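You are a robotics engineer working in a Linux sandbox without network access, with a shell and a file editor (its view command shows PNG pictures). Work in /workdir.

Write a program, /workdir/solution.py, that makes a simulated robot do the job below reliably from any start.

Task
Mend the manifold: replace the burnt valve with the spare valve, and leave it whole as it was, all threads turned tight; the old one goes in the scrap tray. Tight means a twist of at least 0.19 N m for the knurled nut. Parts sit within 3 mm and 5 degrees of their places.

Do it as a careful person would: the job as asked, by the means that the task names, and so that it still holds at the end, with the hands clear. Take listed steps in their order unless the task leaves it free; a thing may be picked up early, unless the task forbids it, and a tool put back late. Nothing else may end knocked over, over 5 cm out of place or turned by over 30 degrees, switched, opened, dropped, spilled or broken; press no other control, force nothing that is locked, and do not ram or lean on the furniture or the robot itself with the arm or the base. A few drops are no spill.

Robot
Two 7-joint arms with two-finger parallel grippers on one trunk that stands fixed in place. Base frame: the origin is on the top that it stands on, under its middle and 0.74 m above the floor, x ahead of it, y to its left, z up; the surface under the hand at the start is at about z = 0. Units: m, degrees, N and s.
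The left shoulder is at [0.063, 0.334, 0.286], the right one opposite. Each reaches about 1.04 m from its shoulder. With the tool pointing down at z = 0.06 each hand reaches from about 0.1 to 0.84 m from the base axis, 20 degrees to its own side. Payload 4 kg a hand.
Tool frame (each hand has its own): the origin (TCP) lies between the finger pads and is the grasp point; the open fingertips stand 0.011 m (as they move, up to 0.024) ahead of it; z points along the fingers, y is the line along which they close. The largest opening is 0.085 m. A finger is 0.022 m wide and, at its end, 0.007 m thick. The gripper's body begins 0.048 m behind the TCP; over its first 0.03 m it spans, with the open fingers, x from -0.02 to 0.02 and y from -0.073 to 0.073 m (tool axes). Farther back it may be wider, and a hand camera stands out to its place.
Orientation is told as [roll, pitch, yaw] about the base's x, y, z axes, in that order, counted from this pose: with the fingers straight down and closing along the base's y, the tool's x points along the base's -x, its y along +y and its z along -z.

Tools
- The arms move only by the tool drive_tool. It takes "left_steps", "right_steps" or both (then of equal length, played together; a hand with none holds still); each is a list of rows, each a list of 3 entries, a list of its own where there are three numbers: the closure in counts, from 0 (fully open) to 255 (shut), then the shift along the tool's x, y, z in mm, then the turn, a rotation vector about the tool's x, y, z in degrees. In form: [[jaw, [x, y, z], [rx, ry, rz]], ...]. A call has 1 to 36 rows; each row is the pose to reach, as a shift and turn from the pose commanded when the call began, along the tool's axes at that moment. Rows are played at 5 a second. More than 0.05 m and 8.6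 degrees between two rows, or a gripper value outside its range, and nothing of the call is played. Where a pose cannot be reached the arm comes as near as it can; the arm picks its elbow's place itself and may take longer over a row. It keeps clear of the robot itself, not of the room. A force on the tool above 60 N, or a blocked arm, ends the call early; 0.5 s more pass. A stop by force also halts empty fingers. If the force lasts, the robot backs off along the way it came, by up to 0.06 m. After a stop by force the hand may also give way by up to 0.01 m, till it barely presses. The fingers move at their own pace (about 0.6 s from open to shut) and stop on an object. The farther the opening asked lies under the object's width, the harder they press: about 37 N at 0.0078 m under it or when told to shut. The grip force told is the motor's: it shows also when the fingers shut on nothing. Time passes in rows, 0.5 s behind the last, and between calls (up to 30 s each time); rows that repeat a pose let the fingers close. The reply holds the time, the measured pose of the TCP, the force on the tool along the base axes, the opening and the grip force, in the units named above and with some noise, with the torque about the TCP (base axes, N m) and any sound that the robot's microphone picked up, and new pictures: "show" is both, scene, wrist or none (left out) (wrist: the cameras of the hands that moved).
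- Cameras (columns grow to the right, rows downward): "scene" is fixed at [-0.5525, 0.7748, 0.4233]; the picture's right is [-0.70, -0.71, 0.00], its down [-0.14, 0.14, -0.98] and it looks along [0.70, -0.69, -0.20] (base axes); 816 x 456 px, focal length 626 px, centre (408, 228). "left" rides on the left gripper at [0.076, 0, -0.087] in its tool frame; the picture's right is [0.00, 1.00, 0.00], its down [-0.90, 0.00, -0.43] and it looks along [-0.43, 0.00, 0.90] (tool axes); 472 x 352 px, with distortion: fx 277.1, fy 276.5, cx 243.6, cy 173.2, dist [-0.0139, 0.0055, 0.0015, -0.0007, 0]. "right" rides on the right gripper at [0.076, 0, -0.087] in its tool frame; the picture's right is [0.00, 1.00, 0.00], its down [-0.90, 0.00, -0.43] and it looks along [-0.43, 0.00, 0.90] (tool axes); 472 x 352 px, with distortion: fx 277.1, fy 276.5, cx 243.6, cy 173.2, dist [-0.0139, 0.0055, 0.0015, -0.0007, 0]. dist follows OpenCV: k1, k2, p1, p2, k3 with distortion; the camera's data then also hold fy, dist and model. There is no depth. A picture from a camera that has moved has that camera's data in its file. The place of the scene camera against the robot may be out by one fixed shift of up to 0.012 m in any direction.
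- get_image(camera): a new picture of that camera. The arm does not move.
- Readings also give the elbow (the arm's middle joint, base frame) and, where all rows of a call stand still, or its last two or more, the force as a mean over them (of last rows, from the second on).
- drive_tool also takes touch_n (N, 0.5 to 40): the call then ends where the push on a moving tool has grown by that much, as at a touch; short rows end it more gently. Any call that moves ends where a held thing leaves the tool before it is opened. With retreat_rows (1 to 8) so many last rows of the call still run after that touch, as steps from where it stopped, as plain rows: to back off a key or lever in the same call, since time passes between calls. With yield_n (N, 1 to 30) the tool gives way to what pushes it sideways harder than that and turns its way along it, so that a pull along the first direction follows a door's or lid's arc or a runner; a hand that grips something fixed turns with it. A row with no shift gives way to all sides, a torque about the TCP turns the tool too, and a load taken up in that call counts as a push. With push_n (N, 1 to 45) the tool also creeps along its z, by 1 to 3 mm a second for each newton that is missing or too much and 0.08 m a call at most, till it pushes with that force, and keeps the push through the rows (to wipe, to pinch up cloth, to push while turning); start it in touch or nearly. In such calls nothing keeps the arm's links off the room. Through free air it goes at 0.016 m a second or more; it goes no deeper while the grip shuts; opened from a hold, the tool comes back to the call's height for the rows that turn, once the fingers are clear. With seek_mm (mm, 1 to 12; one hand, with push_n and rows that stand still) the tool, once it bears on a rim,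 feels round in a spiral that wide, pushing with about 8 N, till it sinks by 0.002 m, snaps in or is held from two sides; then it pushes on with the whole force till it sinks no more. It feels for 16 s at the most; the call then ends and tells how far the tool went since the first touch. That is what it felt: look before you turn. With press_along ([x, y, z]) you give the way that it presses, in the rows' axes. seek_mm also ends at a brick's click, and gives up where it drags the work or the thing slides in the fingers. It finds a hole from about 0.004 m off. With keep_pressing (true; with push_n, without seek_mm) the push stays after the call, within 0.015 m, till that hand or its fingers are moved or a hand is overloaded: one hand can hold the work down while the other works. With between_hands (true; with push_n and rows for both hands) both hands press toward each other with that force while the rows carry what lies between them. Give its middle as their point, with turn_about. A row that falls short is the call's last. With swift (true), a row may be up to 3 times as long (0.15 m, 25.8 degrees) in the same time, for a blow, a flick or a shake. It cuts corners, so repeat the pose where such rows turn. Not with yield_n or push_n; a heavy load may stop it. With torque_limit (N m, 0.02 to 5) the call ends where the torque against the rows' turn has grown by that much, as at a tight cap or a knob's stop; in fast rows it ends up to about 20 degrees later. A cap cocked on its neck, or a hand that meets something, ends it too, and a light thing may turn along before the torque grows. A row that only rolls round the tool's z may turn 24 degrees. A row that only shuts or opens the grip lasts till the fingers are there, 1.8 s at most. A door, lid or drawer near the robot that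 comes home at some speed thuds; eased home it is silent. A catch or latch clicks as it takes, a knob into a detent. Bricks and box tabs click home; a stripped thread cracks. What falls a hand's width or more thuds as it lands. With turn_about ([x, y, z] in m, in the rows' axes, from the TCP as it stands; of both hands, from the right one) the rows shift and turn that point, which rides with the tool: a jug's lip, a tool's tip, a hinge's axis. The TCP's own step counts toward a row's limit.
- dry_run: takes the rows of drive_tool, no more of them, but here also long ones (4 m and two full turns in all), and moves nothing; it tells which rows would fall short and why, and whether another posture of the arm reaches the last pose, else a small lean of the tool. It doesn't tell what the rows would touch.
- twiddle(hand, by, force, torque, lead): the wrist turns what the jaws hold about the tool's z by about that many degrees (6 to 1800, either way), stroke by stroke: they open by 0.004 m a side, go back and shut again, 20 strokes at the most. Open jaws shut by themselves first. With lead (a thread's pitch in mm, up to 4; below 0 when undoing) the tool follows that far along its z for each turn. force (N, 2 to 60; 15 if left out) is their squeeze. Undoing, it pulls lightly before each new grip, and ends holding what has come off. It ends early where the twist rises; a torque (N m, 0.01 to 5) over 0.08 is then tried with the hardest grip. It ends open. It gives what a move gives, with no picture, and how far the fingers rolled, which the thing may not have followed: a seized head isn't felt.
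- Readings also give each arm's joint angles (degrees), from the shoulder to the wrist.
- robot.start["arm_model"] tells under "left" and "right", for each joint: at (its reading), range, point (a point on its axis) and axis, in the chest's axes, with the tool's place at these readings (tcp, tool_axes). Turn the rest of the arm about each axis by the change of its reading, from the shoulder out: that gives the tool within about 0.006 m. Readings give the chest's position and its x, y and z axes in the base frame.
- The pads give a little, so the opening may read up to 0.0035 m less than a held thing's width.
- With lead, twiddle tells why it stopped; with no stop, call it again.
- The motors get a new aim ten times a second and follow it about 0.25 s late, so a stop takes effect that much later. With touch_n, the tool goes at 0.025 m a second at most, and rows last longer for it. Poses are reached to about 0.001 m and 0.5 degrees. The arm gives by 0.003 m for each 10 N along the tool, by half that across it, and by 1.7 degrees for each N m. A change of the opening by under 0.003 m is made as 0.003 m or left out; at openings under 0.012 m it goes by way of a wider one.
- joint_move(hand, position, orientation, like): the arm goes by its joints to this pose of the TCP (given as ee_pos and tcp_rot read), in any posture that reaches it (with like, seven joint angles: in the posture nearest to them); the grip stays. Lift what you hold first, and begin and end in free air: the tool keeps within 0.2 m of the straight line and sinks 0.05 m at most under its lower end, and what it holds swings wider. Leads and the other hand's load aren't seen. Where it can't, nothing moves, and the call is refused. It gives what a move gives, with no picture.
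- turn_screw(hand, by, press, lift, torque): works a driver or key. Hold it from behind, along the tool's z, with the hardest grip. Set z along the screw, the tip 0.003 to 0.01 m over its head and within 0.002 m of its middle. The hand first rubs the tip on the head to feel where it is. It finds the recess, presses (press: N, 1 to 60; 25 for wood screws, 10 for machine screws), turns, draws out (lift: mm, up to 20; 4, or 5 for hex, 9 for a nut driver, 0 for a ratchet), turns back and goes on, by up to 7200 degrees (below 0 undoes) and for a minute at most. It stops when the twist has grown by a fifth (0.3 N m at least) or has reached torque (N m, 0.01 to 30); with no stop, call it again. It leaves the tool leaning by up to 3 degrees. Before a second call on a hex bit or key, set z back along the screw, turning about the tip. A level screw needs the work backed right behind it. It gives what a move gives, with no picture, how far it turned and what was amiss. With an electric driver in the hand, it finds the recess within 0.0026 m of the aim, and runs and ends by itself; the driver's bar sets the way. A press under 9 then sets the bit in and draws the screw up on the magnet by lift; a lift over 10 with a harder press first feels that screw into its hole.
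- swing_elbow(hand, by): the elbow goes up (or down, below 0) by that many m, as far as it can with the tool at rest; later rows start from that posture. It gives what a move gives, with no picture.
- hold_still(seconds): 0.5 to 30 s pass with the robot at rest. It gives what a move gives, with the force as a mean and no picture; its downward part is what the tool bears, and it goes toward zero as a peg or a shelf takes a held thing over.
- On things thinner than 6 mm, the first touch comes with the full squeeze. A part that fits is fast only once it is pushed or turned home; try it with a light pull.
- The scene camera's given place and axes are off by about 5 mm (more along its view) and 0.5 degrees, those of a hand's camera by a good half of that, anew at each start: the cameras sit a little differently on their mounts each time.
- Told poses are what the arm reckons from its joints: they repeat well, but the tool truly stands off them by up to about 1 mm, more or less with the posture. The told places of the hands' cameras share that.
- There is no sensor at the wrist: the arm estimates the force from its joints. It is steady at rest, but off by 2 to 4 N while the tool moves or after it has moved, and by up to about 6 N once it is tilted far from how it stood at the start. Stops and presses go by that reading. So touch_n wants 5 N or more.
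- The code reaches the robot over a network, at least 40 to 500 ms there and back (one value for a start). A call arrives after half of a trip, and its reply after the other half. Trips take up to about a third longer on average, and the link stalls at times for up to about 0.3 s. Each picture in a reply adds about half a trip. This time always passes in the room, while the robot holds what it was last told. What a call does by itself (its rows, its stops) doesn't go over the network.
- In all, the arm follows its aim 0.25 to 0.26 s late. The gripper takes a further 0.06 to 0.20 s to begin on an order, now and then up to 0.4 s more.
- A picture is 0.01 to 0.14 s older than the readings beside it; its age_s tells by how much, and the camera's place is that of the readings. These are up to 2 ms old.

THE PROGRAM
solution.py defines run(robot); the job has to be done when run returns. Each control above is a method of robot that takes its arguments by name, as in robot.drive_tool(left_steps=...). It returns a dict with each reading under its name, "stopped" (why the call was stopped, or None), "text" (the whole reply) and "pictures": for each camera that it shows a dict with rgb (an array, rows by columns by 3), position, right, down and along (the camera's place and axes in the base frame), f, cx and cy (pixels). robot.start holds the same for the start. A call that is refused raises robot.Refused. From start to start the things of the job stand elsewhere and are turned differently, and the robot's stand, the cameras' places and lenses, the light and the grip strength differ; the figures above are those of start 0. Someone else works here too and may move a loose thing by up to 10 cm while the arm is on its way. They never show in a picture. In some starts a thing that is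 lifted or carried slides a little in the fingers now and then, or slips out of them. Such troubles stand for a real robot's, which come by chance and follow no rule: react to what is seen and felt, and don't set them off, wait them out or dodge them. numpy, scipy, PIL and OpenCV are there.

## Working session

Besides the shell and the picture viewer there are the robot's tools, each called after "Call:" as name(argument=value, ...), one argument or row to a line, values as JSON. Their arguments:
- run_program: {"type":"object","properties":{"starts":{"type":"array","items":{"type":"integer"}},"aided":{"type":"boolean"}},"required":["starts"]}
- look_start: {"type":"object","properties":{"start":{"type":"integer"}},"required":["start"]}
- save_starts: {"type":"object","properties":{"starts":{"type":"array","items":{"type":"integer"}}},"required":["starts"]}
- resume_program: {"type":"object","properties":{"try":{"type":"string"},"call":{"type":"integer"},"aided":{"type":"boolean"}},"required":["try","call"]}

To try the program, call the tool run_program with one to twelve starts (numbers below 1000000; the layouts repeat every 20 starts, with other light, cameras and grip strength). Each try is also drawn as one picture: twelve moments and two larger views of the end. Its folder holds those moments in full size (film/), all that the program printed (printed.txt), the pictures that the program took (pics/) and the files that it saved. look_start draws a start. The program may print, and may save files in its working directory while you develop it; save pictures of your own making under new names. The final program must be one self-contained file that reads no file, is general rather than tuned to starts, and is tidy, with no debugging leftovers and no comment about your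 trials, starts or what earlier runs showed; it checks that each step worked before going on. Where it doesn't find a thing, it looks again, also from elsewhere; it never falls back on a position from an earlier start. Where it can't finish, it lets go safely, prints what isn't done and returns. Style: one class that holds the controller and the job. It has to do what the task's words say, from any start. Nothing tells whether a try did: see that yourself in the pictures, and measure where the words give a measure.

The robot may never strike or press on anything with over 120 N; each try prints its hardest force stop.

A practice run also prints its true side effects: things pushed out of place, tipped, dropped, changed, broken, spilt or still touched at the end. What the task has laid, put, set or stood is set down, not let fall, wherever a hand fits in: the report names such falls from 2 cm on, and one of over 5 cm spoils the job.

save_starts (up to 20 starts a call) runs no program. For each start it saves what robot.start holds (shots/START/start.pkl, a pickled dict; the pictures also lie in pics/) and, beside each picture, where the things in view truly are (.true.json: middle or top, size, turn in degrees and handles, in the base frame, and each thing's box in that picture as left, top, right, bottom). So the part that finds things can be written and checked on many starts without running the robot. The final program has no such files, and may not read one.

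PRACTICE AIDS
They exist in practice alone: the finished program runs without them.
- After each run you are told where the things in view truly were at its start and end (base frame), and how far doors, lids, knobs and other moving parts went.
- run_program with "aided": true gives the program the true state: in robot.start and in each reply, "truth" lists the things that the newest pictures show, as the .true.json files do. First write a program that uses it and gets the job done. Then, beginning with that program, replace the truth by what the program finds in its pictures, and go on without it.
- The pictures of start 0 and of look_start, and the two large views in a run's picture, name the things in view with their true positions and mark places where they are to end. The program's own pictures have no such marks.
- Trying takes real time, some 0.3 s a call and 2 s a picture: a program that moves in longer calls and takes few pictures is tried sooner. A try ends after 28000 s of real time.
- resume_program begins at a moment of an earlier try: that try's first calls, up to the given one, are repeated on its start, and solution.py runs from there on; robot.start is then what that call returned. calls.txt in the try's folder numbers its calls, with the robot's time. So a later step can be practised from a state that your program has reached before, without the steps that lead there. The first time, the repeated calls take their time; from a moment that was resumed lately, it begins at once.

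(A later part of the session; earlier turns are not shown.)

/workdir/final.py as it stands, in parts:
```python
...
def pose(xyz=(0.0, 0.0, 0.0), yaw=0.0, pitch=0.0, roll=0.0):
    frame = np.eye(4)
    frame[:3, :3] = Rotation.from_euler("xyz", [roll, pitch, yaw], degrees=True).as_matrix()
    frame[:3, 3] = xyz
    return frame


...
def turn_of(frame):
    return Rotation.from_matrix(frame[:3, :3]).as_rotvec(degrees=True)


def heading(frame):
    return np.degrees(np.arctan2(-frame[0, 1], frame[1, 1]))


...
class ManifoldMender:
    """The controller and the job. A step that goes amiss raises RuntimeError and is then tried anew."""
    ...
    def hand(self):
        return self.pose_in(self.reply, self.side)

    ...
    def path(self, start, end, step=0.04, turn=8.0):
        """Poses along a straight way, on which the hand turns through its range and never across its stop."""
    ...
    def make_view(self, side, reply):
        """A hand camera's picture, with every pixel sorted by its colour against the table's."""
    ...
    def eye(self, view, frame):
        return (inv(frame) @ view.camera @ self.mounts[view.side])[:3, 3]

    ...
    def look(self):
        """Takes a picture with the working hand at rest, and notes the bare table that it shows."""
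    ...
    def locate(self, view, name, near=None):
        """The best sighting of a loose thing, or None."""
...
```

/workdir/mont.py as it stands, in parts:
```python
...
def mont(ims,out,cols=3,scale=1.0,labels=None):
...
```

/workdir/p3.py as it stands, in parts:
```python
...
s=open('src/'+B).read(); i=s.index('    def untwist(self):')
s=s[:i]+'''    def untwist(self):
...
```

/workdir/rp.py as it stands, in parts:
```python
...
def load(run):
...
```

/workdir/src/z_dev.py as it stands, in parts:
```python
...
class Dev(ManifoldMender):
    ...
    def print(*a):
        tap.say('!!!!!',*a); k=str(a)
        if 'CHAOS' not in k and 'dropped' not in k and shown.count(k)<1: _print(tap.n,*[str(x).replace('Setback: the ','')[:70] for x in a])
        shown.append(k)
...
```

```bash
cd /workdir && sed -n '/    def match_edges/,/    def colour_match/p' final.py; sed -n '/^SHAPES/,/^}/p' final.py; cat mont.py | head -20
```

```text
    def match_edges(self, view, model, frame, reach):
        """For each visible point of the model's outline, the nearest strong edge across it."""
        eye = self.eye(view, frame)
        points, tangents, first, second = np.moveaxis(model.edges, 1, 0)
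        outline = (((eye - points) * first).sum(axis=1) > 0) != (((eye - points) * second).sum(axis=1) > 0)
        outline &= self.sample(view.labels, self.project(view, placed(frame, points)), HIDDEN) != HIDDEN
        outline[outline] = self.unobstructed(model, points[outline], eye)
        if not outline.any():
            return None
        points = points[outline]
        pixels = self.project(view, placed(frame, points))
        along = self.project(view, placed(frame, points + 0.0005 * tangents[outline])) - pixels
        along /= norm(along, axis=1, keepdims=True) + 1e-9
        across = along[:, ::-1] * (1, -1)
        steps = np.arange(-reach - 1, reach + 1.1, 0.5)
        lines = pixels[:, None] + across[:, None] * steps[:, None]
        profile = sum(cv2.remap(view.tone, np.float32(lines + k * along[:, None]), None, cv2.INTER_LINEAR,
                                borderMode=cv2.BORDER_REPLICATE) for k in (-0.8, 0, 0.8)) / 3
        slope = norm(profile[:, 2:] - profile[:, :-2], axis=2)
        before, here, after = slope[:, :-2], slope[:, 1:-1], slope[:, 2:]
        peaks = np.where((here >= before) & (here > after), here, 0)
        best = np.arange(len(points)), np.argmax(peaks * np.exp(-(steps[2:-2] / reach) ** 2), axis=1)
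        bend = np.minimum(before[best] - 2 * here[best] + after[best], -1e-9)
        offsets = steps[2:-2][best[1]] + np.clip(0.25 * (before[best] - after[best]) / bend, -0.25, 0.25)
        weights = np.clip((peaks[best] - 0.02) / 0.06, 0, 1)
        found = (np.abs(offsets) < max(1, 0.0006 * view.lens["f"] / norm(eye))) & (weights > 0.2)
        return Record(view=view, points=points, across=across, targets=pixels + across * offsets[:, None],
                      weights=weights, hits=found.sum(), misses=model.contrasts[outline] @ ~found)

    def fit(self, views, name, frame, slack, reaches, axes=np.eye(4), calibrate=False):
        """Moves a model until its outline lies on the pictures' edges; gives its pose and how well it fits.

        slack is how far the pose may be out along and about the axes given. With calibrate, the
        camera's seat on its mount is fitted as well.
        """
        model, side = self.models[name], views[0].side
        scale = np.r_[slack, np.repeat([0.004, 0.5], 3) * calibrate]
        free = scale > 0
        mount, into_frame = self.mounts[side], axes[:3, :3].T @ frame[:3, :3]

        def unpack(values):
            change = np.zeros(12)
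            change[free] = values * scale[free]
            return frame @ twist((change[:6].reshape(2, 3) @ into_frame).ravel()), mount @ twist(change[6:])

        def misfit(values, matches, soft):
            trial, seat = unpack(values)
            errors = np.concatenate([
                ((self.project(m.view, placed(trial, m.points), seat) - m.targets) * m.across).sum(axis=1)
                for m in matches])
            weights = np.concatenate([m.weights for m in matches])
            return np.r_[np.sign(errors) * np.sqrt(weights * np.log1p((errors / soft) ** 2)), values]

        values, fitted = np.zeros(free.sum()), frame
        for reach in (*reaches, None):
            matches = [m for m in (self.match_edges(view, model, fitted, reach or 2) for view in views) if m]
            if not matches:
                return Record(frame=fitted, edges=0.0, colours=0.0, score=0.0)
            if reach:
                values = least_squares(misfit, values, args=(matches, reach / 4), xtol=1e-3, ftol=1e-4).x
                fitted, self.mounts[side] = unpack(values)
        hits, misses = np.mean([(m.hits, m.misses) for m in matches], axis=0)
        colours = np.mean([self.colour_match(view, name, fitted) for view in views])
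        return Record(frame=fitted, edges=hits / (hits + misses), colours=colours,
                      score=colours + 1.5 * (hits - misses) / len(model.edges))

    @staticmethod
    def agreement(labels, colours):
        """How well sampled labels (..., points) bear out the colours expected there, from 0 to 1."""
        weights = 1 / np.sqrt(np.bincount(colours)[colours])
        return LIKENESS[colours, labels] @ (weights / weights.sum())

    def colour_match(self, view, name, frame):
SHAPES = {
    "lower valve": plate(GREY, DARK, TWO_FITTINGS),
    "grey valve": plate(GREY, DARK, TWO_FITTINGS),
    SPARE: plate(BLUE, DARK, TWO_FITTINGS),
    SCRAP: plate(MIXED, BROWN, TWO_FITTINGS),
    "feed plate": plate(GREEN, None, (0.0,)),
    COVER: plate(GREY),
    "first nut": NUT,
    "second nut": NUT,
    TRAY: [block(-0.0895, 0.0895, 0.0545, 0, 0.03, RED, contrast=0.2),
           block(-0.0895, 0.0895, 0.0545, 0.029, 0.03, None)],
    "foot": FOOT + [disc(x, 0.003, STACK_FOOT, ROD_TIP, GREY) for x in NUTS.values()],
}
SHAPES["manifold"] = (
    FOOT + [p for level, name in enumerate(STACK) for p in moved(SHAPES[name], 0, STACK_FOOT + level * PLATE_PITCH)]
    + [p for x in NUTS.values() for p in moved(NUT, x, COVER_TOP)])


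class ManifoldMender:
    """The controller and the job. A step that goes amiss raises RuntimeError and is then tried anew."""

    def __init__(self, robot):
        self.robot = robot
        self.reply = robot.start
        self.side = "left"
        self.aims = {side: self.pose_in(robot.start, side) for side in SHOULDERS}
        self.jaws = {side: 0 for side in SHOULDERS}
        self.mounts = {side: np.eye(4) for side in SHOULDERS}   # each camera's error of place
        self.tints = {}                                         # the table's colour in each camera
        self.models = {name: self.build_model(prisms) for name, prisms in SHAPES.items()}
        self.cells = np.stack(np.meshgrid(GRID_X, GRID_Y, [0.0], indexing="ij"), axis=-1)[:, :, 0]
        self.ground = np.zeros(self.cells.shape[:2], bool)      # the cells seen to be table
        self.places = {}                                        # where each thing was last seen or put
        self.seats = {}                                         # where each part belongs on the manifold
        self.fallen = set()                                     # parts that may lie any way up
        self.lost = set()                                       # parts that a search has missed
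        self.parked = {name: [] for name in SHAPES}             # where each part has been set down so far
        self.fumbles = 0                                        # grasps that have failed in a row
        self.held = None
        self.grip = None                                        # the held part's pose in the hand's frame
        self.flip = 0                                           # the hand's heading against the manifold's

    # ------------------------------------------------------------------ moving an arm

    @staticmethod
    def pose_in(reply, side):
        roll, pitch, yaw = reply[side + "_tcp_rot"]
        return pose(reply[side + "_ee_pos"], yaw, pitch, roll)

    @property
    def hand(self):
        return self.pose_in(self.reply, self.side)

    @property
    def aim(self):
        return self.aims[self.side]

    @property
    def opening(self):
        return self.reply[self.side + "_opening"]

    @staticmethod
    def jaw_for(opening):
        return round(float(np.interp(opening, JAW_OPENINGS, JAW_COUNTS)))

    @staticmethod
    def middle_yaw(side, hand):
        """The hand's heading at which the last joint is in the middle of its range."""
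        outward = hand[..., :3, 3] + WRIST * hand[..., :3, 2] - SHOULDERS[side]
        return 180 + np.degrees(np.arctan2(outward[..., 1], outward[..., 0]))

    def path(self, start, end, step=0.04, turn=8.0):
        """Poses along a straight way, on which the hand turns through its range and never across its stop."""
        middles = [self.middle_yaw(self.side, frame) for frame in (start, end)]
        yaws = np.array([middle + wrapped(heading(frame) - middle) for middle, frame in zip(middles, (start, end))])
        leans = np.array([turn_of(pose(yaw=-yaw) @ frame) for yaw, frame in zip(yaws, (start, end))])
        places = np.array([start[:3, 3], end[:3, 3]])
        angle = abs(yaws[1] - yaws[0]) + norm(leans[1] - leans[0])
        count = int(np.ceil(max(norm(places[1] - places[0]) / step, angle / turn, 1)))
        mixes = [np.array([1 - share, share]) for share in np.arange(1, count + 1) / count]
        return [pose(mix @ places, mix @ yaws) @ twist(np.r_[0, 0, 0, mix @ leans]) for mix in mixes]

    def rows(self, frames, jaws=None):
        rows, turn = [], np.zeros(3)
        for frame, jaw in zip(frames, jaws or [self.jaws[self.side]] * len(frames)):
            change = inv(self.aim) @ frame
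            previous, turn = turn, turn_of(change)
            if norm(turn - previous) > 180:
                turn = turn * (1 - 360 / norm(turn))
            rows.append([jaw, (TOOL_AXES @ change[:3, 3] * 1000).tolist(), (TOOL_AXES @ turn).tolist()])
        return rows

    def drive(self, frames, jaws=None, **options):
        """Plays poses in one call and keeps track of the pose commanded; tells whether a touch ended it."""
        start, end = self.aim, frames[-1].copy()
        rows = self.rows(frames, jaws)
        self.reply = self.robot.drive_tool(**{self.side + "_steps": rows}, **options)
        self.jaws[self.side] = rows[-1][0]
        stop = self.reply["stopped"] or ""
        touched = "row's line" in stop
        if touched:
            way = end[:3, 3] - start[:3, 3]
            end[:3, 3] = start[:3, 3] + way * ((self.hand - start)[:3, 3] @ way) / (way @ way + 1e-12)
        self.aims[self.side] = self.hand if (stop and not touched) or "push_n" in options else end
        self.check_hold()
        if stop and not options.keys() & {"touch_n", "push_n"}:
            raise RuntimeError("the arm was stopped: " + stop)
        return bool(stop)

    def settle(self, reply):
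        """Takes note of where a call that moves by itself has left the hand."""
        self.reply = reply
        self.aims[self.side] = self.hand
        self.check_hold()

    def check_hold(self):
        if self.held and (self.opening < 0.011 or "left the tool" in (self.reply["stopped"] or "")):
            name, self.held = self.held, None
            self.places[name] = self.hand @ self.grip
            self.fallen.add(name)
            raise RuntimeError(f"the {name} slipped out of the fingers")

    def move(self, target, step=0.04):
        """Goes straight to a pose through free air."""
        for _ in range(3):
            frames = self.path(self.aim, target, step)
            for first in range(0, len(frames), 30):
                self.drive(frames[first:first + 30])
            distance, angle = apart(self.hand, target)
            if distance < 0.0017 and angle < 1:
                return
            self.aims[self.side] = self.hand
        if distance > 0.004 or angle > 2:
            raise RuntimeError("the hand did not get where it was sent")

    def feel_to(self, target, force, step=0.004):
        """Goes straight towards a pose until something is touched; tells whether anything was."""
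        return self.drive(self.path(self.aim, target, step)[:36], touch_n=force)

    def open_to(self, opening):
        self.held = None
        self.drive([self.aim], [self.jaw_for(opening)])

    def close_on(self, name, width):
        self.drive([self.aim], [255])
        if not -0.004 < self.opening - width < 0.002:
            raise RuntimeError(f"the fingers did not close on the {name}")
        self.held, self.grip = name, inv(self.hand) @ self.places[name]
        if name in NUTS:
            self.grip = self.grip @ pose(yaw=heading(inv(self.grip)))

    def rise(self):
        """Draws the hand back to carrying height, and sets it upright if the robot itself is in its way."""
        if self.aim[2, 3] < CARRY - 0.002:
            self.drive(self.path(self.aim, backed(self.aim, CARRY), 0.015 if self.held else 0.03))
            if apart(self.hand, self.aim)[0] > 0.004:
                self.aims[self.side] = self.hand
                self.move(pose((*self.aim[:2, 3], CARRY), heading(self.aim)))

    def aloft(self, hand):
        """The hand set upright over all things, and drawn in as far as the arm's length demands."""
        high = pose((*hand[:2, 3], max(HIGH, hand[2, 3])), heading(hand))
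        *outward, up = high[:3, 3] + (0, 0, WRIST) - SHOULDERS[self.side]
        stretch = np.clip(norm(outward), 0.25, np.sqrt(0.7 ** 2 - up ** 2))
        return pose(np.r_[outward, 0] * (stretch / norm(outward) - 1)) @ high

    def frames_along(self, stations, step, turn):
        legs = zip([self.aim, *stations], stations)
        return [frame for start, end in legs for frame in self.path(start, end, step, turn)]

    def route(self, target, obstacles):
        """Stations on a clear way to a pose at carrying height: straight, with the hand upright, or over everything."""
        points = self.hand_points(self.opening, self.held)
        upright = [pose(frame[:3, 3], heading(frame)) for frame in (self.aim, target)]
        for stations in ([target], [*upright, target]):
            room = self.clearance(np.array(self.frames_along(stations, 0.02, 15)), points, obstacles)
            if room.min() >= max(CELL, min(0.012, room[0], room[-1])):
                return stations
        return [self.aloft(self.aim), self.aloft(target), target]

    def travel(self, target):
        self.rise()
        for station in self.route(target, self.obstacles(self.held)):
            self.move(station)
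        if tilt(target) > 20:
            self.raise_elbow()

    def raise_elbow(self):
        """Keeps the arm's links over the table's things, towards which they sink behind a leaning hand."""
        self.settle(self.robot.swing_elbow(hand=self.side, by=0.3))

    def reaches(self, *stations):
        """Whether the working arm can go through these poses from where it is."""
        frames = self.frames_along(stations, 0.15, 30)
        frames = frames[::-1][::1 + len(frames) // 37][::-1]
        try:
            return "every row is in reach" in self.robot.dry_run(**{self.side + "_steps": self.rows(frames)})["text"]
        except self.robot.Refused:
            return False

    def use(self, side):
        """Makes an arm the working one, after the other has gone out of the way."""
        if side == self.side:
            return
        rest = REST[self.side]
        self.rise()
        if self.reaches(*self.route(rest, self.obstacles(self.held))):
            self.travel(rest)
        else:
            self.drive(self.path(self.aim, self.aloft(self.aim)))
            self.swing_to(rest)
        self.untwist()
        self.side = side

    def swing_to(self, target, posture=None):
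        """Goes by the joints to a pose high in free air, in the posture given or else the plain one, elbow up."""
< truncated lines 290-1163 >
...orners[:, 2] > 0.04, :2]) < 0.08).all(axis=1).any():
            self.pick_up(name)
            self.park()

    def settled(self, name):
        """The pose in which a part that was let go is expected to lie."""
        frame = self.places[name]
        if name in NUTS and turned_over(name, frame) in (0, 180):
            return pose((*frame[:2, 3], 0)) @ lying(name, turned_over(name, frame))
        if name not in NUTS and 40 < tilt(frame) < 60:
            return pose((*frame[:2, 3], 0), np.degrees(np.arctan2(frame[1, 0], frame[0, 0])))
        return frame

    # ------------------------------------------------------------------ nuts

    def nut_hand(self, name, height, turn):
        """The hand on a nut whose underside is at that height, turned from the middle of its range."""
        seat = self.seats[name]
        return pose((*seat[:2, 3], height + FINGERTIP + 0.0045), self.middle_yaw("left", seat) + turn)

    def stroke(self, angle, release=True):
        """Shuts on a nut and turns it clockwise by the angle; with release, opens and turns back."""
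        start, count = self.aim, int(np.ceil(abs(angle) / 24))
        sink = THREAD_PITCH * angle / 360
        shares = np.arange(count + 1) / count
        frames = [start @ pose((0, 0, -sink * share), -angle * share) for share in shares]
        jaws = [255] * len(frames)
        if release:
            frames += [frames[-1]] + [start @ pose((0, 0, -sink), -angle * share) for share in shares[::-1]]
            jaws += [255] + [self.jaw_for(0.037)] * len(shares)
        self.drive(frames, jaws)

    def comes_along(self):
        """Pulls lightly on the gripped nut; tells whether it came along, and goes back if it did not."""
        start, height = self.aim, self.hand[2, 3]
        self.drive(self.path(start, raised(start, 0.0045), 0.002))
        if self.hand[2, 3] > height + 0.0025:
            return True
        self.drive(self.path(self.aim, start, 0.003))
        return False

    def turn_back(self, angle):
        self.open_to(0.037)
        self.drive([self.aim @ pose(yaw=turn) for turn in np.linspace(0, angle, 1 + int(np.ceil(abs(angle) / 24)))[1:]])

    def unscrew(self, name):
        if not self.on_rods(name):
            return self.clear_away(name)
        height = min(self.places[name][2, 3], THREAD_START)
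        self.jaws["left"] = self.jaw_for(0.038)
        start = self.nut_hand(name, height, -STROKE / 2)
        self.travel(backed(start, CARRY))
        self.move(start, 0.02)
        for _ in range(int((THREAD_START - height) / THREAD_PITCH * 360 / STROKE - 0.5)):
            self.stroke(-STROKE)
        for _ in range(6):
            self.stroke(-STROKE, release=False)
            self.places[name] = raised(self.seats[name], self.hand[2, 3] - start[2, 3] + height - COVER_TOP)
            self.close_on(name, self.width_of(name))
            if self.comes_along():
                self.rise()
                self.measure_grip()
                self.park()
                return
            self.turn_back(-STROKE)
        raise RuntimeError(f"the {name} does not come off")

    def screw_on(self, name):
        if not self.on_rods(name):
            self.fetch(name)
            self.start_thread(name)
        height = self.places[name][2, 3]
        self.jaws["left"] = self.jaw_for(0.038)
        start = self.nut_hand(name, height, STROKE / 2)
        if self.aim[2, 3] > CARRY - 0.01:
            self.travel(backed(start, CARRY))
        self.move(start, 0.02)
        for _ in range(int((height - COVER_TOP - 0.0006) / THREAD_PITCH * 360 / STROKE)):
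            self.stroke(STROKE)
        self.tighten(name)

    def start_thread(self, name):
        """Sets the held nut on its rod and gives it a first turn; lets go only once the thread holds it."""
        seat = self.seats[name]
        for _ in range(3):
            yaw = self.middle_yaw("left", seat) + STROKE / 2 + heading(self.grip)
            self.enter_rods(pose(seat[:3, 3], yaw), THREAD_START, 7)
            axis, start = pose(seat[:3, 3]), self.aim
            self.drive([axis @ pose((0, 0, -THREAD_PITCH * turn / 360), -turn) @ inv(axis) @ start
                        for turn in np.arange(8, STROKE + 1, 8)])
            if not self.comes_along():
                self.open_to(0.038)
                self.places[name] = raised(seat, THREAD_START - COVER_TOP - THREAD_PITCH * STROKE / 360)
                return
        raise RuntimeError(f"the {name} does not take the thread")

    def tighten(self, name):
        """Turns a nut home until it has borne the twist in two grips, and sees that it is down."""
        self.places[name] = self.seats[name]
        torque, borne = TIGHT, 0
        for _ in range(7):
            self.move(self.nut_hand(name, COVER_TOP + 0.001, 0), 0.02)
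            self.settle(self.robot.twiddle(hand="left", by=540, force=20, torque=torque, lead=THREAD_PITCH * 1000))
            self.jaws["left"] = self.jaw_for(0.039)
            if "rose to the torque" in (self.reply["stopped"] or ""):
                borne += 1
            else:
                torque = max(TIGHT_ENOUGH, torque - 0.03)
            wrist_roll = self.reply["left_joint angles"][6]
            if abs(wrist_roll) > 60:
                self.turn_back(wrist_roll)
            if borne == 2:
                self.nip_up(name)
                return self.confirm_seated(name)
        raise RuntimeError(f"the {name} does not come tight")

    def nip_up(self, name):
        """Turns a tight nut on until the fingers slide over its knurl, as the twist that the arm reckons is rough."""
        self.move(self.nut_hand(name, COVER_TOP + 0.001, LAST_STROKE / 2), 0.02)
        frames = [self.aim @ pose(yaw=-turn) for turn in range(0, LAST_STROKE + 1, 4)]
        self.drive(frames, [255] * len(frames))
        self.open_to(0.039)

    # ------------------------------------------------------------------ plates

    def enter_rods(self, seat, floor, force):
        """Lines the held part up over the rod tips and lowers it onto them, at most to the floor height."""
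        hover = raised(seat, ROD_TIP + 0.006 - seat[2, 3])
        self.travel(backed(hover @ inv(self.grip), CARRY))
        for attempt in range(4):
            self.move(raised(hover, 0.006) @ inv(self.grip), 0.02)
            if not self.measure_grip() or tilt(self.grip) > 12:
                raise RuntimeError(f"the {self.held} sits askew in the fingers")
            self.move(hover @ inv(self.grip))
            for _ in range(3):
                error = (hover - self.hand @ self.grip)[:3, 3] * (1, 1, 0)
                if norm(error) > 0.0005:
                    self.drive([pose(0.8 * error) @ self.aim])
            self.feel_to(raised(self.aim, floor - 0.004 - hover[2, 3]), force, 0.003)
            if attempt and (self.hand @ self.grip)[2, 3] > ROD_TIP - 0.003:
                self.drive([self.aim] * 3, push_n=8, seek_mm=4)
            if (self.hand @ self.grip)[2, 3] < ROD_TIP - 0.003:
                return
        raise RuntimeError(f"the {self.held} does not go onto the rods")

    def confirm_seated(self, name):
        frame = self.see_on_rods(name)
        if frame is None or (frame - self.seats[name])[2, 3] > SEATED:
            raise RuntimeError(f"the {name} is not down in its place")
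        self.places[name] = self.seats[name]

    def lift_off(self, name):
        """Draws the uppermost plate off the rods."""
        self.use("left")
        self.jaws["left"] = self.jaw_for(self.width_of(name) + SPREAD)
        frame = self.see_on_rods(name)
        if frame is None:
            raise RuntimeError(f"the {name} is not seen on top of the stack")
        seat = self.seats[name]
        self.places[name] = frame if frame[2, 3] > seat[2, 3] + SEATED else seat
        self.move(self.places[name] @ self.plain_hold(), 0.02)
        self.close_on(name, self.width_of(name))
        self.rise()
        self.measure_grip()

    def take_off(self, name):
        if not self.on_rods(name):
            return self.clear_away(name)
        self.lift_off(name)
        self.park()

    def put_on(self, name):
        seat = self.seats[name]
        if self.on_rods(name):
            if self.places[name][2, 3] < seat[2, 3] + SEATED:
                return self.confirm_seated(name)
            self.lift_off(name)
        else:
            self.fetch(name)
        self.enter_rods(seat, ROD_TIP - 0.008, 12)
        for force in (10, 16, 22):
            gap = (self.hand @ self.grip - seat)[2, 3]
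            self.feel_to(raised(self.aim, -gap - 0.005), force, 0.005)
            if (self.hand @ self.grip - seat)[2, 3] < 0.002:
                break
        self.open_to(self.width_of(name) + SPREAD)
        self.places[name] = seat
        self.confirm_seated(name)

    def sight_tray(self):
        """Finds the tray anew from beside it, where the held part does not hide it."""
        for _ in range(5):
            tray = self.places[TRAY]
            posts = np.array([pose((*tray[:2, 3], CARRY + 0.02), yaw) @ pose((-0.02, beside, 0))
                              for yaw in range(0, 360, 20) for beside in (-0.14, 0.14)])
            room = self.clearance(posts, self.hand_points(self.opening, self.held), self.obstacles(self.held))
            posts = sorted(posts[self.in_range(self.side, posts) & (room > 0.015)],
                           key=lambda post: np.dot(apart(post, self.aim), (1, 0.002)))
            post = next((post for post in posts[:10] if self.reaches(post)), None)
            if post is not None:
                self.travel(post)
            if self.still_there(TRAY) and self.still_there(TRAY):
                return
        raise RuntimeError("the scrap tray does not lie still")

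    def scrap(self, name):
        if self.in_tray(name):
            return
        if self.on_rods(name):
            self.lift_off(name)
        else:
            self.fetch(name)
        self.sight_tray()
        tray, rest = self.places[TRAY], self.best_rest()
        outward = tray[:3, 3] * (1, 1, 0) - SHOULDERS[self.side] * (1, 1, 0)
        across = np.cross((0, 0, 1), outward / norm(outward))
        options, shifts = [], [(0, 0), *product((0.01, -0.01), (0.007, -0.007))]
        for lean, (x, y), turn in product((0, 4, 8, 12, 18, 25), shifts, (0, 180)):
            spot = tray @ pose((x, y, TRAY_FLOOR), turn) @ pose((0.0105, 0, 0)) @ rest
            options.append((spot, twist(np.r_[0, 0, 0, lean * across @ spot[:3, :3]])))
        hands = np.array([spot @ lean @ inv(self.grip) for spot, lean in options])
        room = self.clearance(hands, self.hand_points(0.053), self.obstacles(name, TRAY))
        usable = np.flatnonzero(self.in_range(self.side, hands))
        usable = sorted(usable, key=lambda index: room[index] < 0.004)
        index = self.first_reachable(hands[usable])
        if index is None:
            raise RuntimeError("the hand cannot get into the scrap tray")
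        self.set_down(*options[usable[index]])
        self.rise()
        self.fallen.add(name)
        self.still_there(name)
        if not self.still_there(TRAY):
            self.sight_tray()
        if not self.in_tray(name):
            raise RuntimeError(f"the {name} is not in the scrap tray")

    # ------------------------------------------------------------------ the job

    def make_ready(self, name):
        """Moves a part that the left hand cannot take with the plain grip to where it can."""
        hold = self.plan_grasp(name)
        if hold is None or self.side != "left" or not np.allclose(hold, self.plain_hold(), atol=1e-3):
            self.pick_up(name)
            self.park()
        self.use("left")

    def make_safe(self):
        """Sets down whatever is held and draws the open hand back."""
        if self.held:
            self.rise()
            self.park()
        if self.aim[2, 3] < CARRY - 0.002:
            self.open_to(self.opening + 0.012)
            self.rise()
        self.open_to(0.07)

    def attempt(self, action, name):
        """Carries a step out, and after a mishap finds the part again and goes on from there."""
        for count in range(9):
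            try:
                if count:
                    self.make_safe()
                    if name in self.places and self.seats:
                        self.search(name)
                    self.use("left")
                self.untwist()
                action(*filter(None, [name]))
                return True
            except (RuntimeError, ValueError, self.robot.Refused) as mishap:
                print(f"Setback: {mishap}.")
        return False

    def run(self):
        above = STACK[:STACK.index(SCRAP):-1]
        steps = [("unfolding the arms", self.unfold_arms, None), ("finding the things", self.survey, None),
                 ("laying the spare valve ready", self.make_ready, SPARE)]
        steps += [(f"unscrewing the {name}", self.unscrew, name) for name in NUTS]
        steps += [(f"taking off the {name}", self.take_off, name) for name in above]
        steps += [("scrapping the burnt valve", self.scrap, SCRAP)]
        steps += [(f"fitting the {name}", self.put_on, name) for name in (SPARE, *above[::-1])]
        steps += [(f"screwing on the {name}", self.screw_on, name) for name in NUTS]
        while steps and self.attempt(*steps[0][1:]):
            steps.pop(0)
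        if not self.attempt(self.withdraw, None) and self.held:
            self.let_down()
        print("Not done: " + ", ".join(step[0] for step in steps) + "." if steps else "The manifold is mended.")

    def let_down(self):
        """Lowers the held part onto whatever is beneath it, lets go and draws the hand back."""
        self.feel_to(raised(self.aim, FINGERTIP - self.aim[2, 3]), 8, 0.012)
        self.open_to(self.opening + 0.012)
        self.drive(self.path(self.aim, backed(self.aim, HIGH)))

    def withdraw(self):
        self.make_safe()
        self.move(backed(self.aim, max(self.aim[2, 3], 0.26)))


def run(robot):
    ManifoldMender(robot).run()
import sys,cv2,numpy as np,os
def mont(ims,out,cols=3,scale=1.0,labels=None):
    t=[]
    for i,im in enumerate(ims):
        if scale!=1: im=cv2.resize(im,None,fx=scale,fy=scale,interpolation=cv2.INTER_CUBIC if scale>1 else cv2.INTER_AREA)
        im=np.ascontiguousarray(im).copy()
        if labels: cv2.putText(im,str(labels[i]),(4,16),0,0.5,(0,255,255),1,cv2.LINE_AA)
        t.append(im)
    H=max(x.shape[0] for x in t);W=max(x.shape[1] for x in t)
    t=[np.pad(x,((0,H-x.shape[0]),(0,W-x.shape[1]),(0,0))) for x in t]
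    while len(t)%cols: t.append(t[0]*0)
    cv2.imwrite(out,np.vstack([np.hstack(t[i:i+cols]) for i in range(0,len(t),cols)]))
if __name__=='__main__':
    out,cols,scale=sys.argv[1],int(sys.argv[2]),float(sys.argv[3]); fs=sys.argv[4:]
    mont([cv2.imread(f) for f in fs],out,cols,scale,[os.path.basename(f) for f in fs])
```

```bash
cd /workdir && cat > f1.py <<'EOF'
import sys,json,glob,os,pickle
exec(open('final.py').read())
from PIL import Image
from mont import mont
class Fake:
    Refused=Exception
    def __init__(s,start): s.start=start
START=pickle.load(open(sorted(glob.glob('shots/*/start.pkl'))[0],'rb'))
CAM=np.eye(4); CAM[:3,3]=(0.076,0,-0.087); CAM[:3,:3]=Rotation.from_matrix(np.transpose([[0,1,0],[-0.9036,0,-0.4283],[-0.4283,0,0.9036]])).as_matrix()
def views(run,d,opening=0.07,upto=10**9):
    fs=sorted(glob.glob(f'runs/{run}/pics/*.png'),key=lambda f:int(os.path.basename(f).split('_')[0]))
    out=[]
    for f in fs:
        n,side=os.path.basename(f)[:-4].split('_')
        if int(n)==0 or side=='scene' or int(n)>upto: continue
        p=json.load(open(f[:-3]+'json')); p['rgb']=np.array(Image.open(f).convert('RGB'))
        c=pose(p['position']); c[:3,:3]=Rotation.from_matrix(np.transpose([p['right'],p['down'],p['along']])).as_matrix()
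        tool=c@inv(CAM); hand=tool.copy(); hand[:3,:3]=tool[:3,:3]@np.diag([-1,1,-1])
        r={'pictures':{side:p},side+'_ee_pos':hand[:3,3],side+'_tcp_rot':Rotation.from_matrix(hand[:3,:3]).as_euler('xyz',degrees=True),side+'_opening':opening}
        v=d.make_view(side,r); v.n=int(n); out.append(v)
    return out
def fmt(T): return '%s y%.1f'%(np.round(T[:3,3]*1000,1).tolist(),heading(T))
def measure(d,V,rough):
    for turn in (0,180):
        d.mounts['left']=np.eye(4)
        fit=d.fit(V,'manifold',rough@pose(yaw=turn),(0.005,0.005,0,0,0,4),(14,10,6,4,3,2,2),calibrate=True)
        print('   fit',turn,fmt(fit.frame),'e%.2f c%.2f'%(fit.edges,fit.colours),np.round(d.mounts['left'][:3,3]*1000,1),np.round(turn_of(d.mounts['left']),2))
    d.mounts['left']=np.eye(4)
if __name__=='__main__':
    d=ManifoldMender(Fake(START)); V=views(sys.argv[1],d,upto=int(sys.argv[2]))
    for g in range(len(V)//11):
        W=V[11*g:11*g+11]; found=[]
        for v in W[:5]:
            d.side=v.side; o=d.locate(v,'manifold')
            print(v.n,v.side,fmt(v.hand),'->',o and '%s e%.2f c%.2f s%.2f'%(fmt(o.frame),o.edges,o.colours,o.score))
            if o: found.append(o)
        d.side='left'; measure(d,W[5:],max(found,key=lambda o:o.score).frame)
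    mont([v.lens['rgb'][...,::-1] for v in V[5:11]],'v/m180.png',3,1.0,[v.n for v in V[5:11]])
EOF
python3 f1.py 046_start180 125
```

```text
7 right [280.1, -599.1, 360.7] y89.9 -> None
11 left [379.5, 219.8, 359.3] y90.2 -> None
16 left [278.5, 58.7, 359.9] y90.2 -> None
20 left [278.8, -121.6, 360.4] y89.7 -> None
25 left [458.6, -100.9, 361.0] y149.7 -> NoneTraceback (most recent call last):
  File "/workdir/f1.py", line 37, in <module>
    d.side='left'; measure(d,W[5:],max(found,key=lambda o:o.score).frame)
                                   ~~~^^^^^^^^^^^^^^^^^^^^^^^^^^^^
ValueError: max() iterable argument is empty
```

```bash
cd /workdir && awk '/    def scan\(/,/    def look\(/' final.py; awk '/    def guesses\(/,/    def survey\(/' final.py; python3 mont.py v/m180a.png 4 0.7 runs/046_start180/pics/0{07_right,11_left,16_left,20_left,25_left,29_left,31_left,34_left,36_left,39_left,42_left,45_right}.png
```

```text
    def scan(self, view, name, turn, places):
        """Tries a model at every place and heading; gives the few poses whose colours fit best."""
        model, rest = self.models[name], lying(name, turn)
        corners, points = placed(rest, model.corners), placed(rest, model.points)
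        on_top = (model.normals @ rest[2, :3] > 0.7) & self.unobstructed(model, model.points, 9 * rest[2, :3])
        shown = on_top & (points[:, 2] > corners[:, 2].max() - 0.04) | (name in NUTS)
        points, colours = points[shown], model.colours[shown]
        common = np.flatnonzero(np.bincount(colours) > 0.15 * len(colours))
        radius = 0.7 * np.abs(points[:, :2]).max(axis=0).min()
        ring = circle(radius, 6, points[:, 2].mean())
        middles = self.sample(view.labels, self.project(view, places[:, None] + ring), HIDDEN)
        places = places[LIKENESS[common].max(axis=0)[middles].mean(axis=1) > 0.6]
        if not len(places):
            return []
        stride, rim = 1 + len(points) // 120, self.surround(corners)
        points, colours = np.vstack([points[::stride], rim]), np.r_[colours[::stride], [TABLE] * len(rim)]
        yaws = np.arange(0, 1 if name in NUTS and turn in (0, 180) else 360, 10)
        scores = np.array([self.agreement(self.sample(
            view.labels, self.project(view, places[:, None] + placed(pose(yaw=yaw), points)), HIDDEN), colours)
            for yaw in yaws])
        best = []
        count, window = (18, 15) if name in NUTS and len(yaws) > 1 else (3, 45)
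        while len(best) < count and scores.max() > 0.6:
            row, column = np.unravel_index(scores.argmax(), scores.shape)
            best.append(pose(places[column], yaws[row]) @ rest)
            scores[np.ix_(np.abs(wrapped(yaws - yaws[row])) < window, norm(places - places[column], axis=1) < 0.02)] = 0
        return best

    def refine(self, view, name, frame, slack, axes=np.eye(4)):
        """Fits a pose that is within about 6 mm to one picture."""
        reach = np.clip(0.006 * view.lens["f"] / norm(self.eye(view, frame)), 4, 14)
        return self.fit([view], name, frame, slack, (reach, 0.6 * reach, max(2, 0.3 * reach), 2), axes)

    # ------------------------------------------------------------------ finding things

    def look(self):
    def guesses(self, view, name, near):
        """Rough poses for a loose thing. One that has fallen may lie any way up, and one that is lost at any slant."""
        margin = 0.02 if name in NUTS else 0.085
        allowed = cv2.distanceTransform(np.uint8(~self.ground), cv2.DIST_L2, 5) * CELL < margin
        if near is not None:
            allowed &= norm(self.cells[..., :2] - near[:2, 3], axis=2) < 0.13
        turns, layers = [0], [self.cells[allowed]]
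        if name in self.fallen:
            relief = self.relief(name)
            turns, layers = rests_of(name), [(self.cells + relief[..., None] * (0, 0, 1))[allowed]]
        if name in self.lost:
            perch = cv2.dilate(relief, np.ones((13, 13))) - 0.006
            turns += [40, 140, -40, -140]
            layers += [(self.cells + perch[..., None] * (0, 0, 1))[allowed & (perch > relief)]]
        turns = [turn for turn in turns if turn >= 0 or name not in NUTS]
        return [frame for turn, places in product(turns, layers) for frame in self.scan(view, name, turn, places)]

    def locate(self, view, name, near=None):
        """The best sighting of a loose thing, or None."""
        lost, relief = name in self.lost, self.relief(name) * (name in self.fallen)
        perched = near is not None and near[2, 3] > 0.06
        view = view if lost or perched else self.without_others(view, name)
        others = [middle_of(other, frame) for other, frame in self.places.items()
                  if other != name and TRAY not in (name, other)]
        sightings, needed = [], 0.85 if lost else 0.7 if name in self.fallen else 0.45 if name == "manifold" else 0.6
        for guess in ([] if near is None else [near]) + self.guesses(view, name, near):
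            spin = 0 if name in NUTS and abs(guess[2, 2]) > 0.9 else 8
            seen = self.refine(view, name, guess, (0.006, 0.006, 0, 0, 0, spin))
            uneven = np.ptp(relief[tuple(self.cell_of(placed(guess, self.outline(name, 0.004))).T)])
            if seen.edges < 0.85 and (lost or uneven):
                propped = self.refine(view, name, seen.frame, (0.006, 0.006, 0.004, 8, 8, spin))
                lowest = placed(propped.frame, self.models[name].corners)[:, 2].min()
                seen = propped if propped.edges > seen.edges + 0.12 and lowest > -0.003 else seen
            seen.score += 0.05 * (guess is near)
            taken = any(norm(middle - middle_of(name, seen.frame)) < 0.012 for middle in others)
            if seen.edges > needed and seen.colours > 0.65 and not taken:
                sightings.append(seen)
        best, known = max(sightings, key=lambda seen: seen.score, default=None), self.places.get(name)
        if best and known is not None and name in (COVER, TRAY) and best.frame[:3, 0] @ known[:3, 0] < 0:
            best.frame = best.frame @ pose(yaw=180)
        return best

    def post_views(self):
        """Pictures from one high place after another, all over the table."""
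        for side, x, y, yaw in POSTS:
            post = pose((x, y, HIGH), yaw)
            if apart(self.aims[side], post)[0] < 0.01:
                working, self.side = self.side, side
                view = self.look()
                self.side = working
                yield view
                continue
            self.use(side)
            self.rise()
            if self.reaches(post):
                self.travel(post)
                yield self.look()

    def survey(self):
```

View /workdir/v/m180a.png

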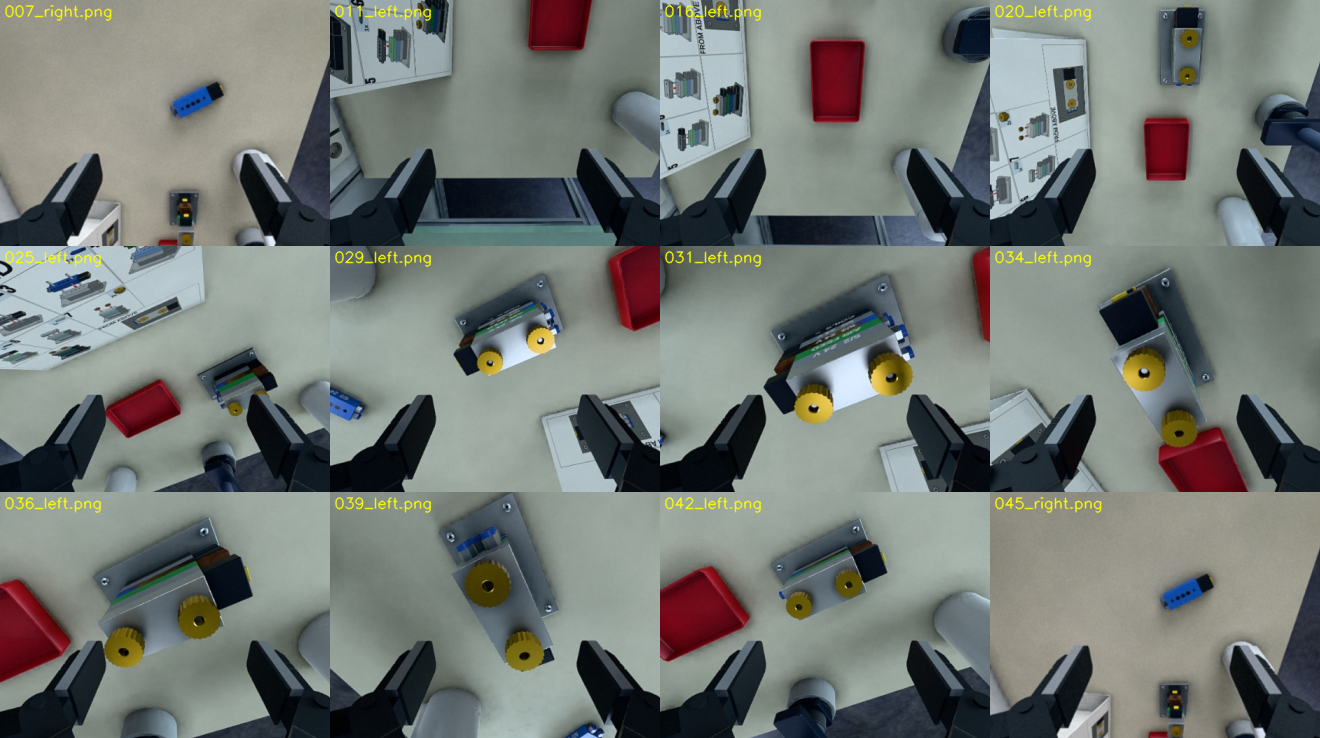

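```bash
cd /workdir && python3 - <<'EOF'
s=open('f1.py').read()
s=s.replace("            d.side=v.side; o=d.locate(v,'manifold')","""            d.side=v.side; mark(d,v); o=d.locate(v,'manifold')""")
s=s.replace("def fmt(T)","""def mark(d,v):
    d.drive=lambda *a,**k:None; mv=d.make_view; d.make_view=lambda *a:v; d.look(); d.make_view=mv
def fmt(T)""")
s=s.replace("        d.side='left'; measure(","        for v in W[5:]: mark(d,v)\n        d.side='left'; measure(")
open('f1.py','w').write(s)
EOF
python3 f1.py 046_start180 125
```

```text
7 right [280.1, -599.1, 360.7] y89.9 -> None
11 left [379.5, 219.8, 359.3] y90.2 -> None
16 left [278.5, 58.7, 359.9] y90.2 -> None
20 left [278.8, -121.6, 360.4] y89.7 -> [234.5, -157.8, 0.0] y90.2 e0.72 c0.95 s1.09
25 left [458.6, -100.9, 361.0] y149.7 -> None
   fit 0 [239.3, -149.7, 0.0] y90.2 e0.88 c0.92 [-3.5  2.5  7.2] [-0.38  0.02 -0.06]
   fit 180 [237.4, -151.9, 0.0] y-90.0 e0.43 c0.67 [-3.3  0.1  6.3] [-0.36  0.21  0.06]
45 right [280.1, -599.1, 360.7] y89.9 -> None
49 left [378.7, 218.9, 360.7] y89.8 -> None
53 left [278.5, 58.8, 360.2] y89.8 -> None
57 left [278.4, -121.0, 360.1] y89.8 -> [234.6, -157.4, 0.0] y90.2 e0.77 c0.94 s1.11
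62 left [458.0, -101.1, 361.1] y149.5 -> None
   fit 0 [237.4, -152.0, 0.0] y89.8 e0.48 c0.80 [-3.   0.2  6.1] [-0.29  0.18  0.25]
   fit 180 [236.6, -152.9, 0.0] y-89.9 e0.41 c0.64 [-3.4 -1.2  5.7] [-0.38  0.41 -0.05]
81 right [280.1, -599.1, 360.7] y89.9 -> None
84 left [379.4, 219.0, 360.8] y89.8 -> None
88 left [278.4, 58.8, 360.4] y89.8 -> None
92 left [278.7, -121.2, 360.3] y89.8 -> [234.8, -157.9, 0.0] y90.2 e0.73 c0.94 s1.08
96 left [458.3, -101.3, 360.9] y149.9 -> None
   fit 0 [239.4, -149.7, 0.0] y90.6 e0.89 c0.92 [-4.3  2.4  7.1] [-0.41  0.26 -0.46]
   fit 180 [237.4, -151.8, 0.0] y-90.2 e0.45 c0.67 [-2.6  0.3  6.5] [-0.27  0.01  0.22]
```

```bash
cd /workdir && cat > f2.py <<'EOF'
import sys,time
from f1 import *
from multiprocessing import Pool
def one(job):
    run,skip=job
    d=ManifoldMender(Fake(START)); V=views(run,d,upto=130 if skip else 70)[11*skip:]
    k=next(i for i,v in enumerate(V) if v.hand[2,3]<0.3); W=V[k:k+6]
    rough=pose(W[1].hand[:3,3]*(1,1,0),90)
    found=[]
    for v in V[:k]:
        d.side=v.side; mark(d,v); o=d.locate(v,'manifold')
        if o: found.append(o)
    rough=max(found,key=lambda o:o.score).frame; d.side='left'; out=[]; t=time.process_time()
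    for shift in [(0,0),*product((0.006,-0.006),repeat=2)]:
        fs=[]
        for turn in (0,180):
            d.mounts['left']=np.eye(4)
            f=d.fit(W,'manifold',rough@pose((*shift,0),turn),(0.005,0.005,0,0,0,4),(14,10,6,4,3,2,2),calibrate=True); f.mount=d.mounts['left']; fs.append(f)
        fs.sort(key=lambda f:-f.edges); out.append(fs)
    b=max((f[0] for f in out),key=lambda f:f.edges+f.colours)
    return '%s/%d off %.1f mount %.1f  e %s  wrong-turn max %.2f  first-best %.2f mm  %.0fs'%(run,skip,1000*norm((b.frame-rough)[:2,3]),1000*norm(b.mount[:3,3]),' '.join('%.2f'%f[0].edges for f in out),max(f[1].edges for f in out),1000*norm((b.frame-out[0][0].frame)[:2,3]),time.process_time()-t)
runs=sorted(os.path.basename(r) for p in('035','036','046') for r in glob.glob(f'runs/{p}_*'))
with Pool(os.cpu_count()) as p:
    for l in p.imap(one,[('046_start180',1),('046_start180',2)]+[(r,0) for r in runs]): print(l,flush=True)
EOF
nproc; OMP_NUM_THREADS=1 OPENBLAS_NUM_THREADS=1 timeout 560 python3 f2.py
```

```text
2
046_start180/1 off 9.1 mount 8.7  e 0.48 0.34 0.89 0.27 0.59  wrong-turn max 0.79  first-best 3.06 mm  17s
046_start180/2 off 9.4 mount 8.7  e 0.89 0.31 0.89 0.27 0.59  wrong-turn max 0.79  first-best 0.00 mm  17s
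035_start160/0 off 1.7 mount 0.6  e 0.86 0.86 0.86 0.86 0.86  wrong-turn max 0.78  first-best 0.00 mm  17s
035_start161/0 off 0.5 mount 3.7  e 0.85 0.85 0.85 0.85 0.85  wrong-turn max 0.77  first-best 0.00 mm  17s
035_start162/0 off 4.6 mount 4.4  e 0.81 0.56 0.81 0.33 0.64  wrong-turn max 0.71  first-best 0.00 mm  18s
035_start163/0 off 3.0 mount 2.8  e 0.82 0.82 0.82 0.82 0.36  wrong-turn max 0.74  first-best 0.00 mm  17s
035_start164/0 off 1.0 mount 3.5  e 0.87 0.87 0.87 0.87 0.87  wrong-turn max 0.78  first-best 0.00 mm  17s
035_start165/0 off 1.7 mount 3.2  e 0.80 0.80 0.79 0.80 0.79  wrong-turn max 0.71  first-best 0.01 mm  17s
035_start166/0 off 3.6 mount 5.5  e 0.83 0.82 0.83 0.43 0.83  wrong-turn max 0.74  first-best 0.00 mm  18s
035_start167/0 off 2.7 mount 4.4  e 0.82 0.82 0.52 0.82 0.82  wrong-turn max 0.73  first-best 0.00 mm  17s
035_start168/0 off 1.7 mount 4.0  e 0.84 0.84 0.84 0.84 0.84  wrong-turn max 0.74  first-best 0.00 mm  18s
035_start169/0 off 5.0 mount 2.1  e 0.85 0.85 0.29 0.85 0.33  wrong-turn max 0.78  first-best 0.00 mm  17s
036_start170/0 off 1.8 mount 2.7  e 0.86 0.86 0.86 0.86 0.86  wrong-turn max 0.77  first-best 0.00 mm  16s
036_start171/0 off 1.2 mount 2.3  e 0.87 0.86 0.86 0.86 0.86  wrong-turn max 0.76  first-best 0.00 mm  16s
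036_start172/0 off 0.9 mount 1.5  e 0.85 0.85 0.85 0.85 0.85  wrong-turn max 0.76  first-best 0.00 mm  16s
036_start173/0 off 3.0 mount 5.0  e 0.83 0.83 0.37 0.83 0.35  wrong-turn max 0.74  first-best 0.00 mm  18s
036_start174/0 off 1.6 mount 1.8  e 0.81 0.81 0.81 0.81 0.81  wrong-turn max 0.72  first-best 0.00 mm  14s
036_start175/0 off 5.5 mount 9.8  e 0.84 0.36 0.84 0.31 0.61  wrong-turn max 0.74  first-best 0.00 mm  16s
036_start176/0 off 5.1 mount 4.2  e 0.84 0.84 0.50 0.84 0.41  wrong-turn max 0.75  first-best 0.00 mm  17s
036_start177/0 off 1.5 mount 3.9  e 0.80 0.56 0.79 0.51 0.79  wrong-turn max 0.71  first-best 0.00 mm  15s
036_start178/0 off 3.8 mount 5.8  e 0.86 0.86 0.86 0.42 0.51  wrong-turn max 0.77  first-best 0.00 mm  16s
036_start179/0 off 5.8 mount 6.3  e 0.81 0.77 0.82 0.31 0.81  wrong-turn max 0.72  first-best 0.00 mm  16s
046_start124/0 off 2.2 mount 1.4  e 0.88 0.88 0.88 0.88 0.88  wrong-turn max 0.78  first-best 0.00 mm  14s
046_start180/0 off 9.5 mount 8.4  e 0.88 0.32 0.88 0.27 0.58  wrong-turn max 0.78  first-best 0.00 mm  15s
046_start181/0 off 6.5 mount 5.3  e 0.37 0.33 0.84 0.35 0.85  wrong-turn max 0.76  first-best 4.50 mm  16s
046_start182/0 off 2.3 mount 4.5  e 0.85 0.85 0.85 0.85 0.85  wrong-turn max 0.76  first-best 0.00 mm  14s
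046_start183/0 off 0.5 mount 3.5  e 0.88 0.87 0.88 0.87 0.88  wrong-turn max 0.78  first-best 0.00 mm  11s
046_start184/0 off 4.9 mount 8.2  e 0.89 0.37 0.89 0.41 0.89  wrong-turn max 0.80  first-best 0.00 mm  11s
046_start185/0 off 5.5 mount 4.5  e 0.85 0.29 0.85 0.31 0.85  wrong-turn max 0.76  first-best 0.00 mm  13s
046_start186/0 off 2.7 mount 4.7  e 0.79 0.39 0.80 0.79 0.79  wrong-turn max 0.70  first-best 0.00 mm  13s
046_start187/0 off 5.3 mount 4.2  e 0.86 0.86 0.86 0.47 0.86  wrong-turn max 0.77  first-best 0.00 mm  12s
046_start188/0 off 5.0 mount 5.0  e 0.84 0.38 0.84 0.57 0.84  wrong-turn max 0.74  first-best 0.00 mm  12s
046_start189/0 off 6.3 mount 7.3  e 0.86 0.38 0.42 0.85 0.85  wrong-turn max 0.76  first-best 0.00 mm  13s
046_start25/0 off 0.4 mount 2.4  e 0.84 0.85 0.85 0.85 0.84  wrong-turn max 0.75  first-best 0.00 mm  12s
```

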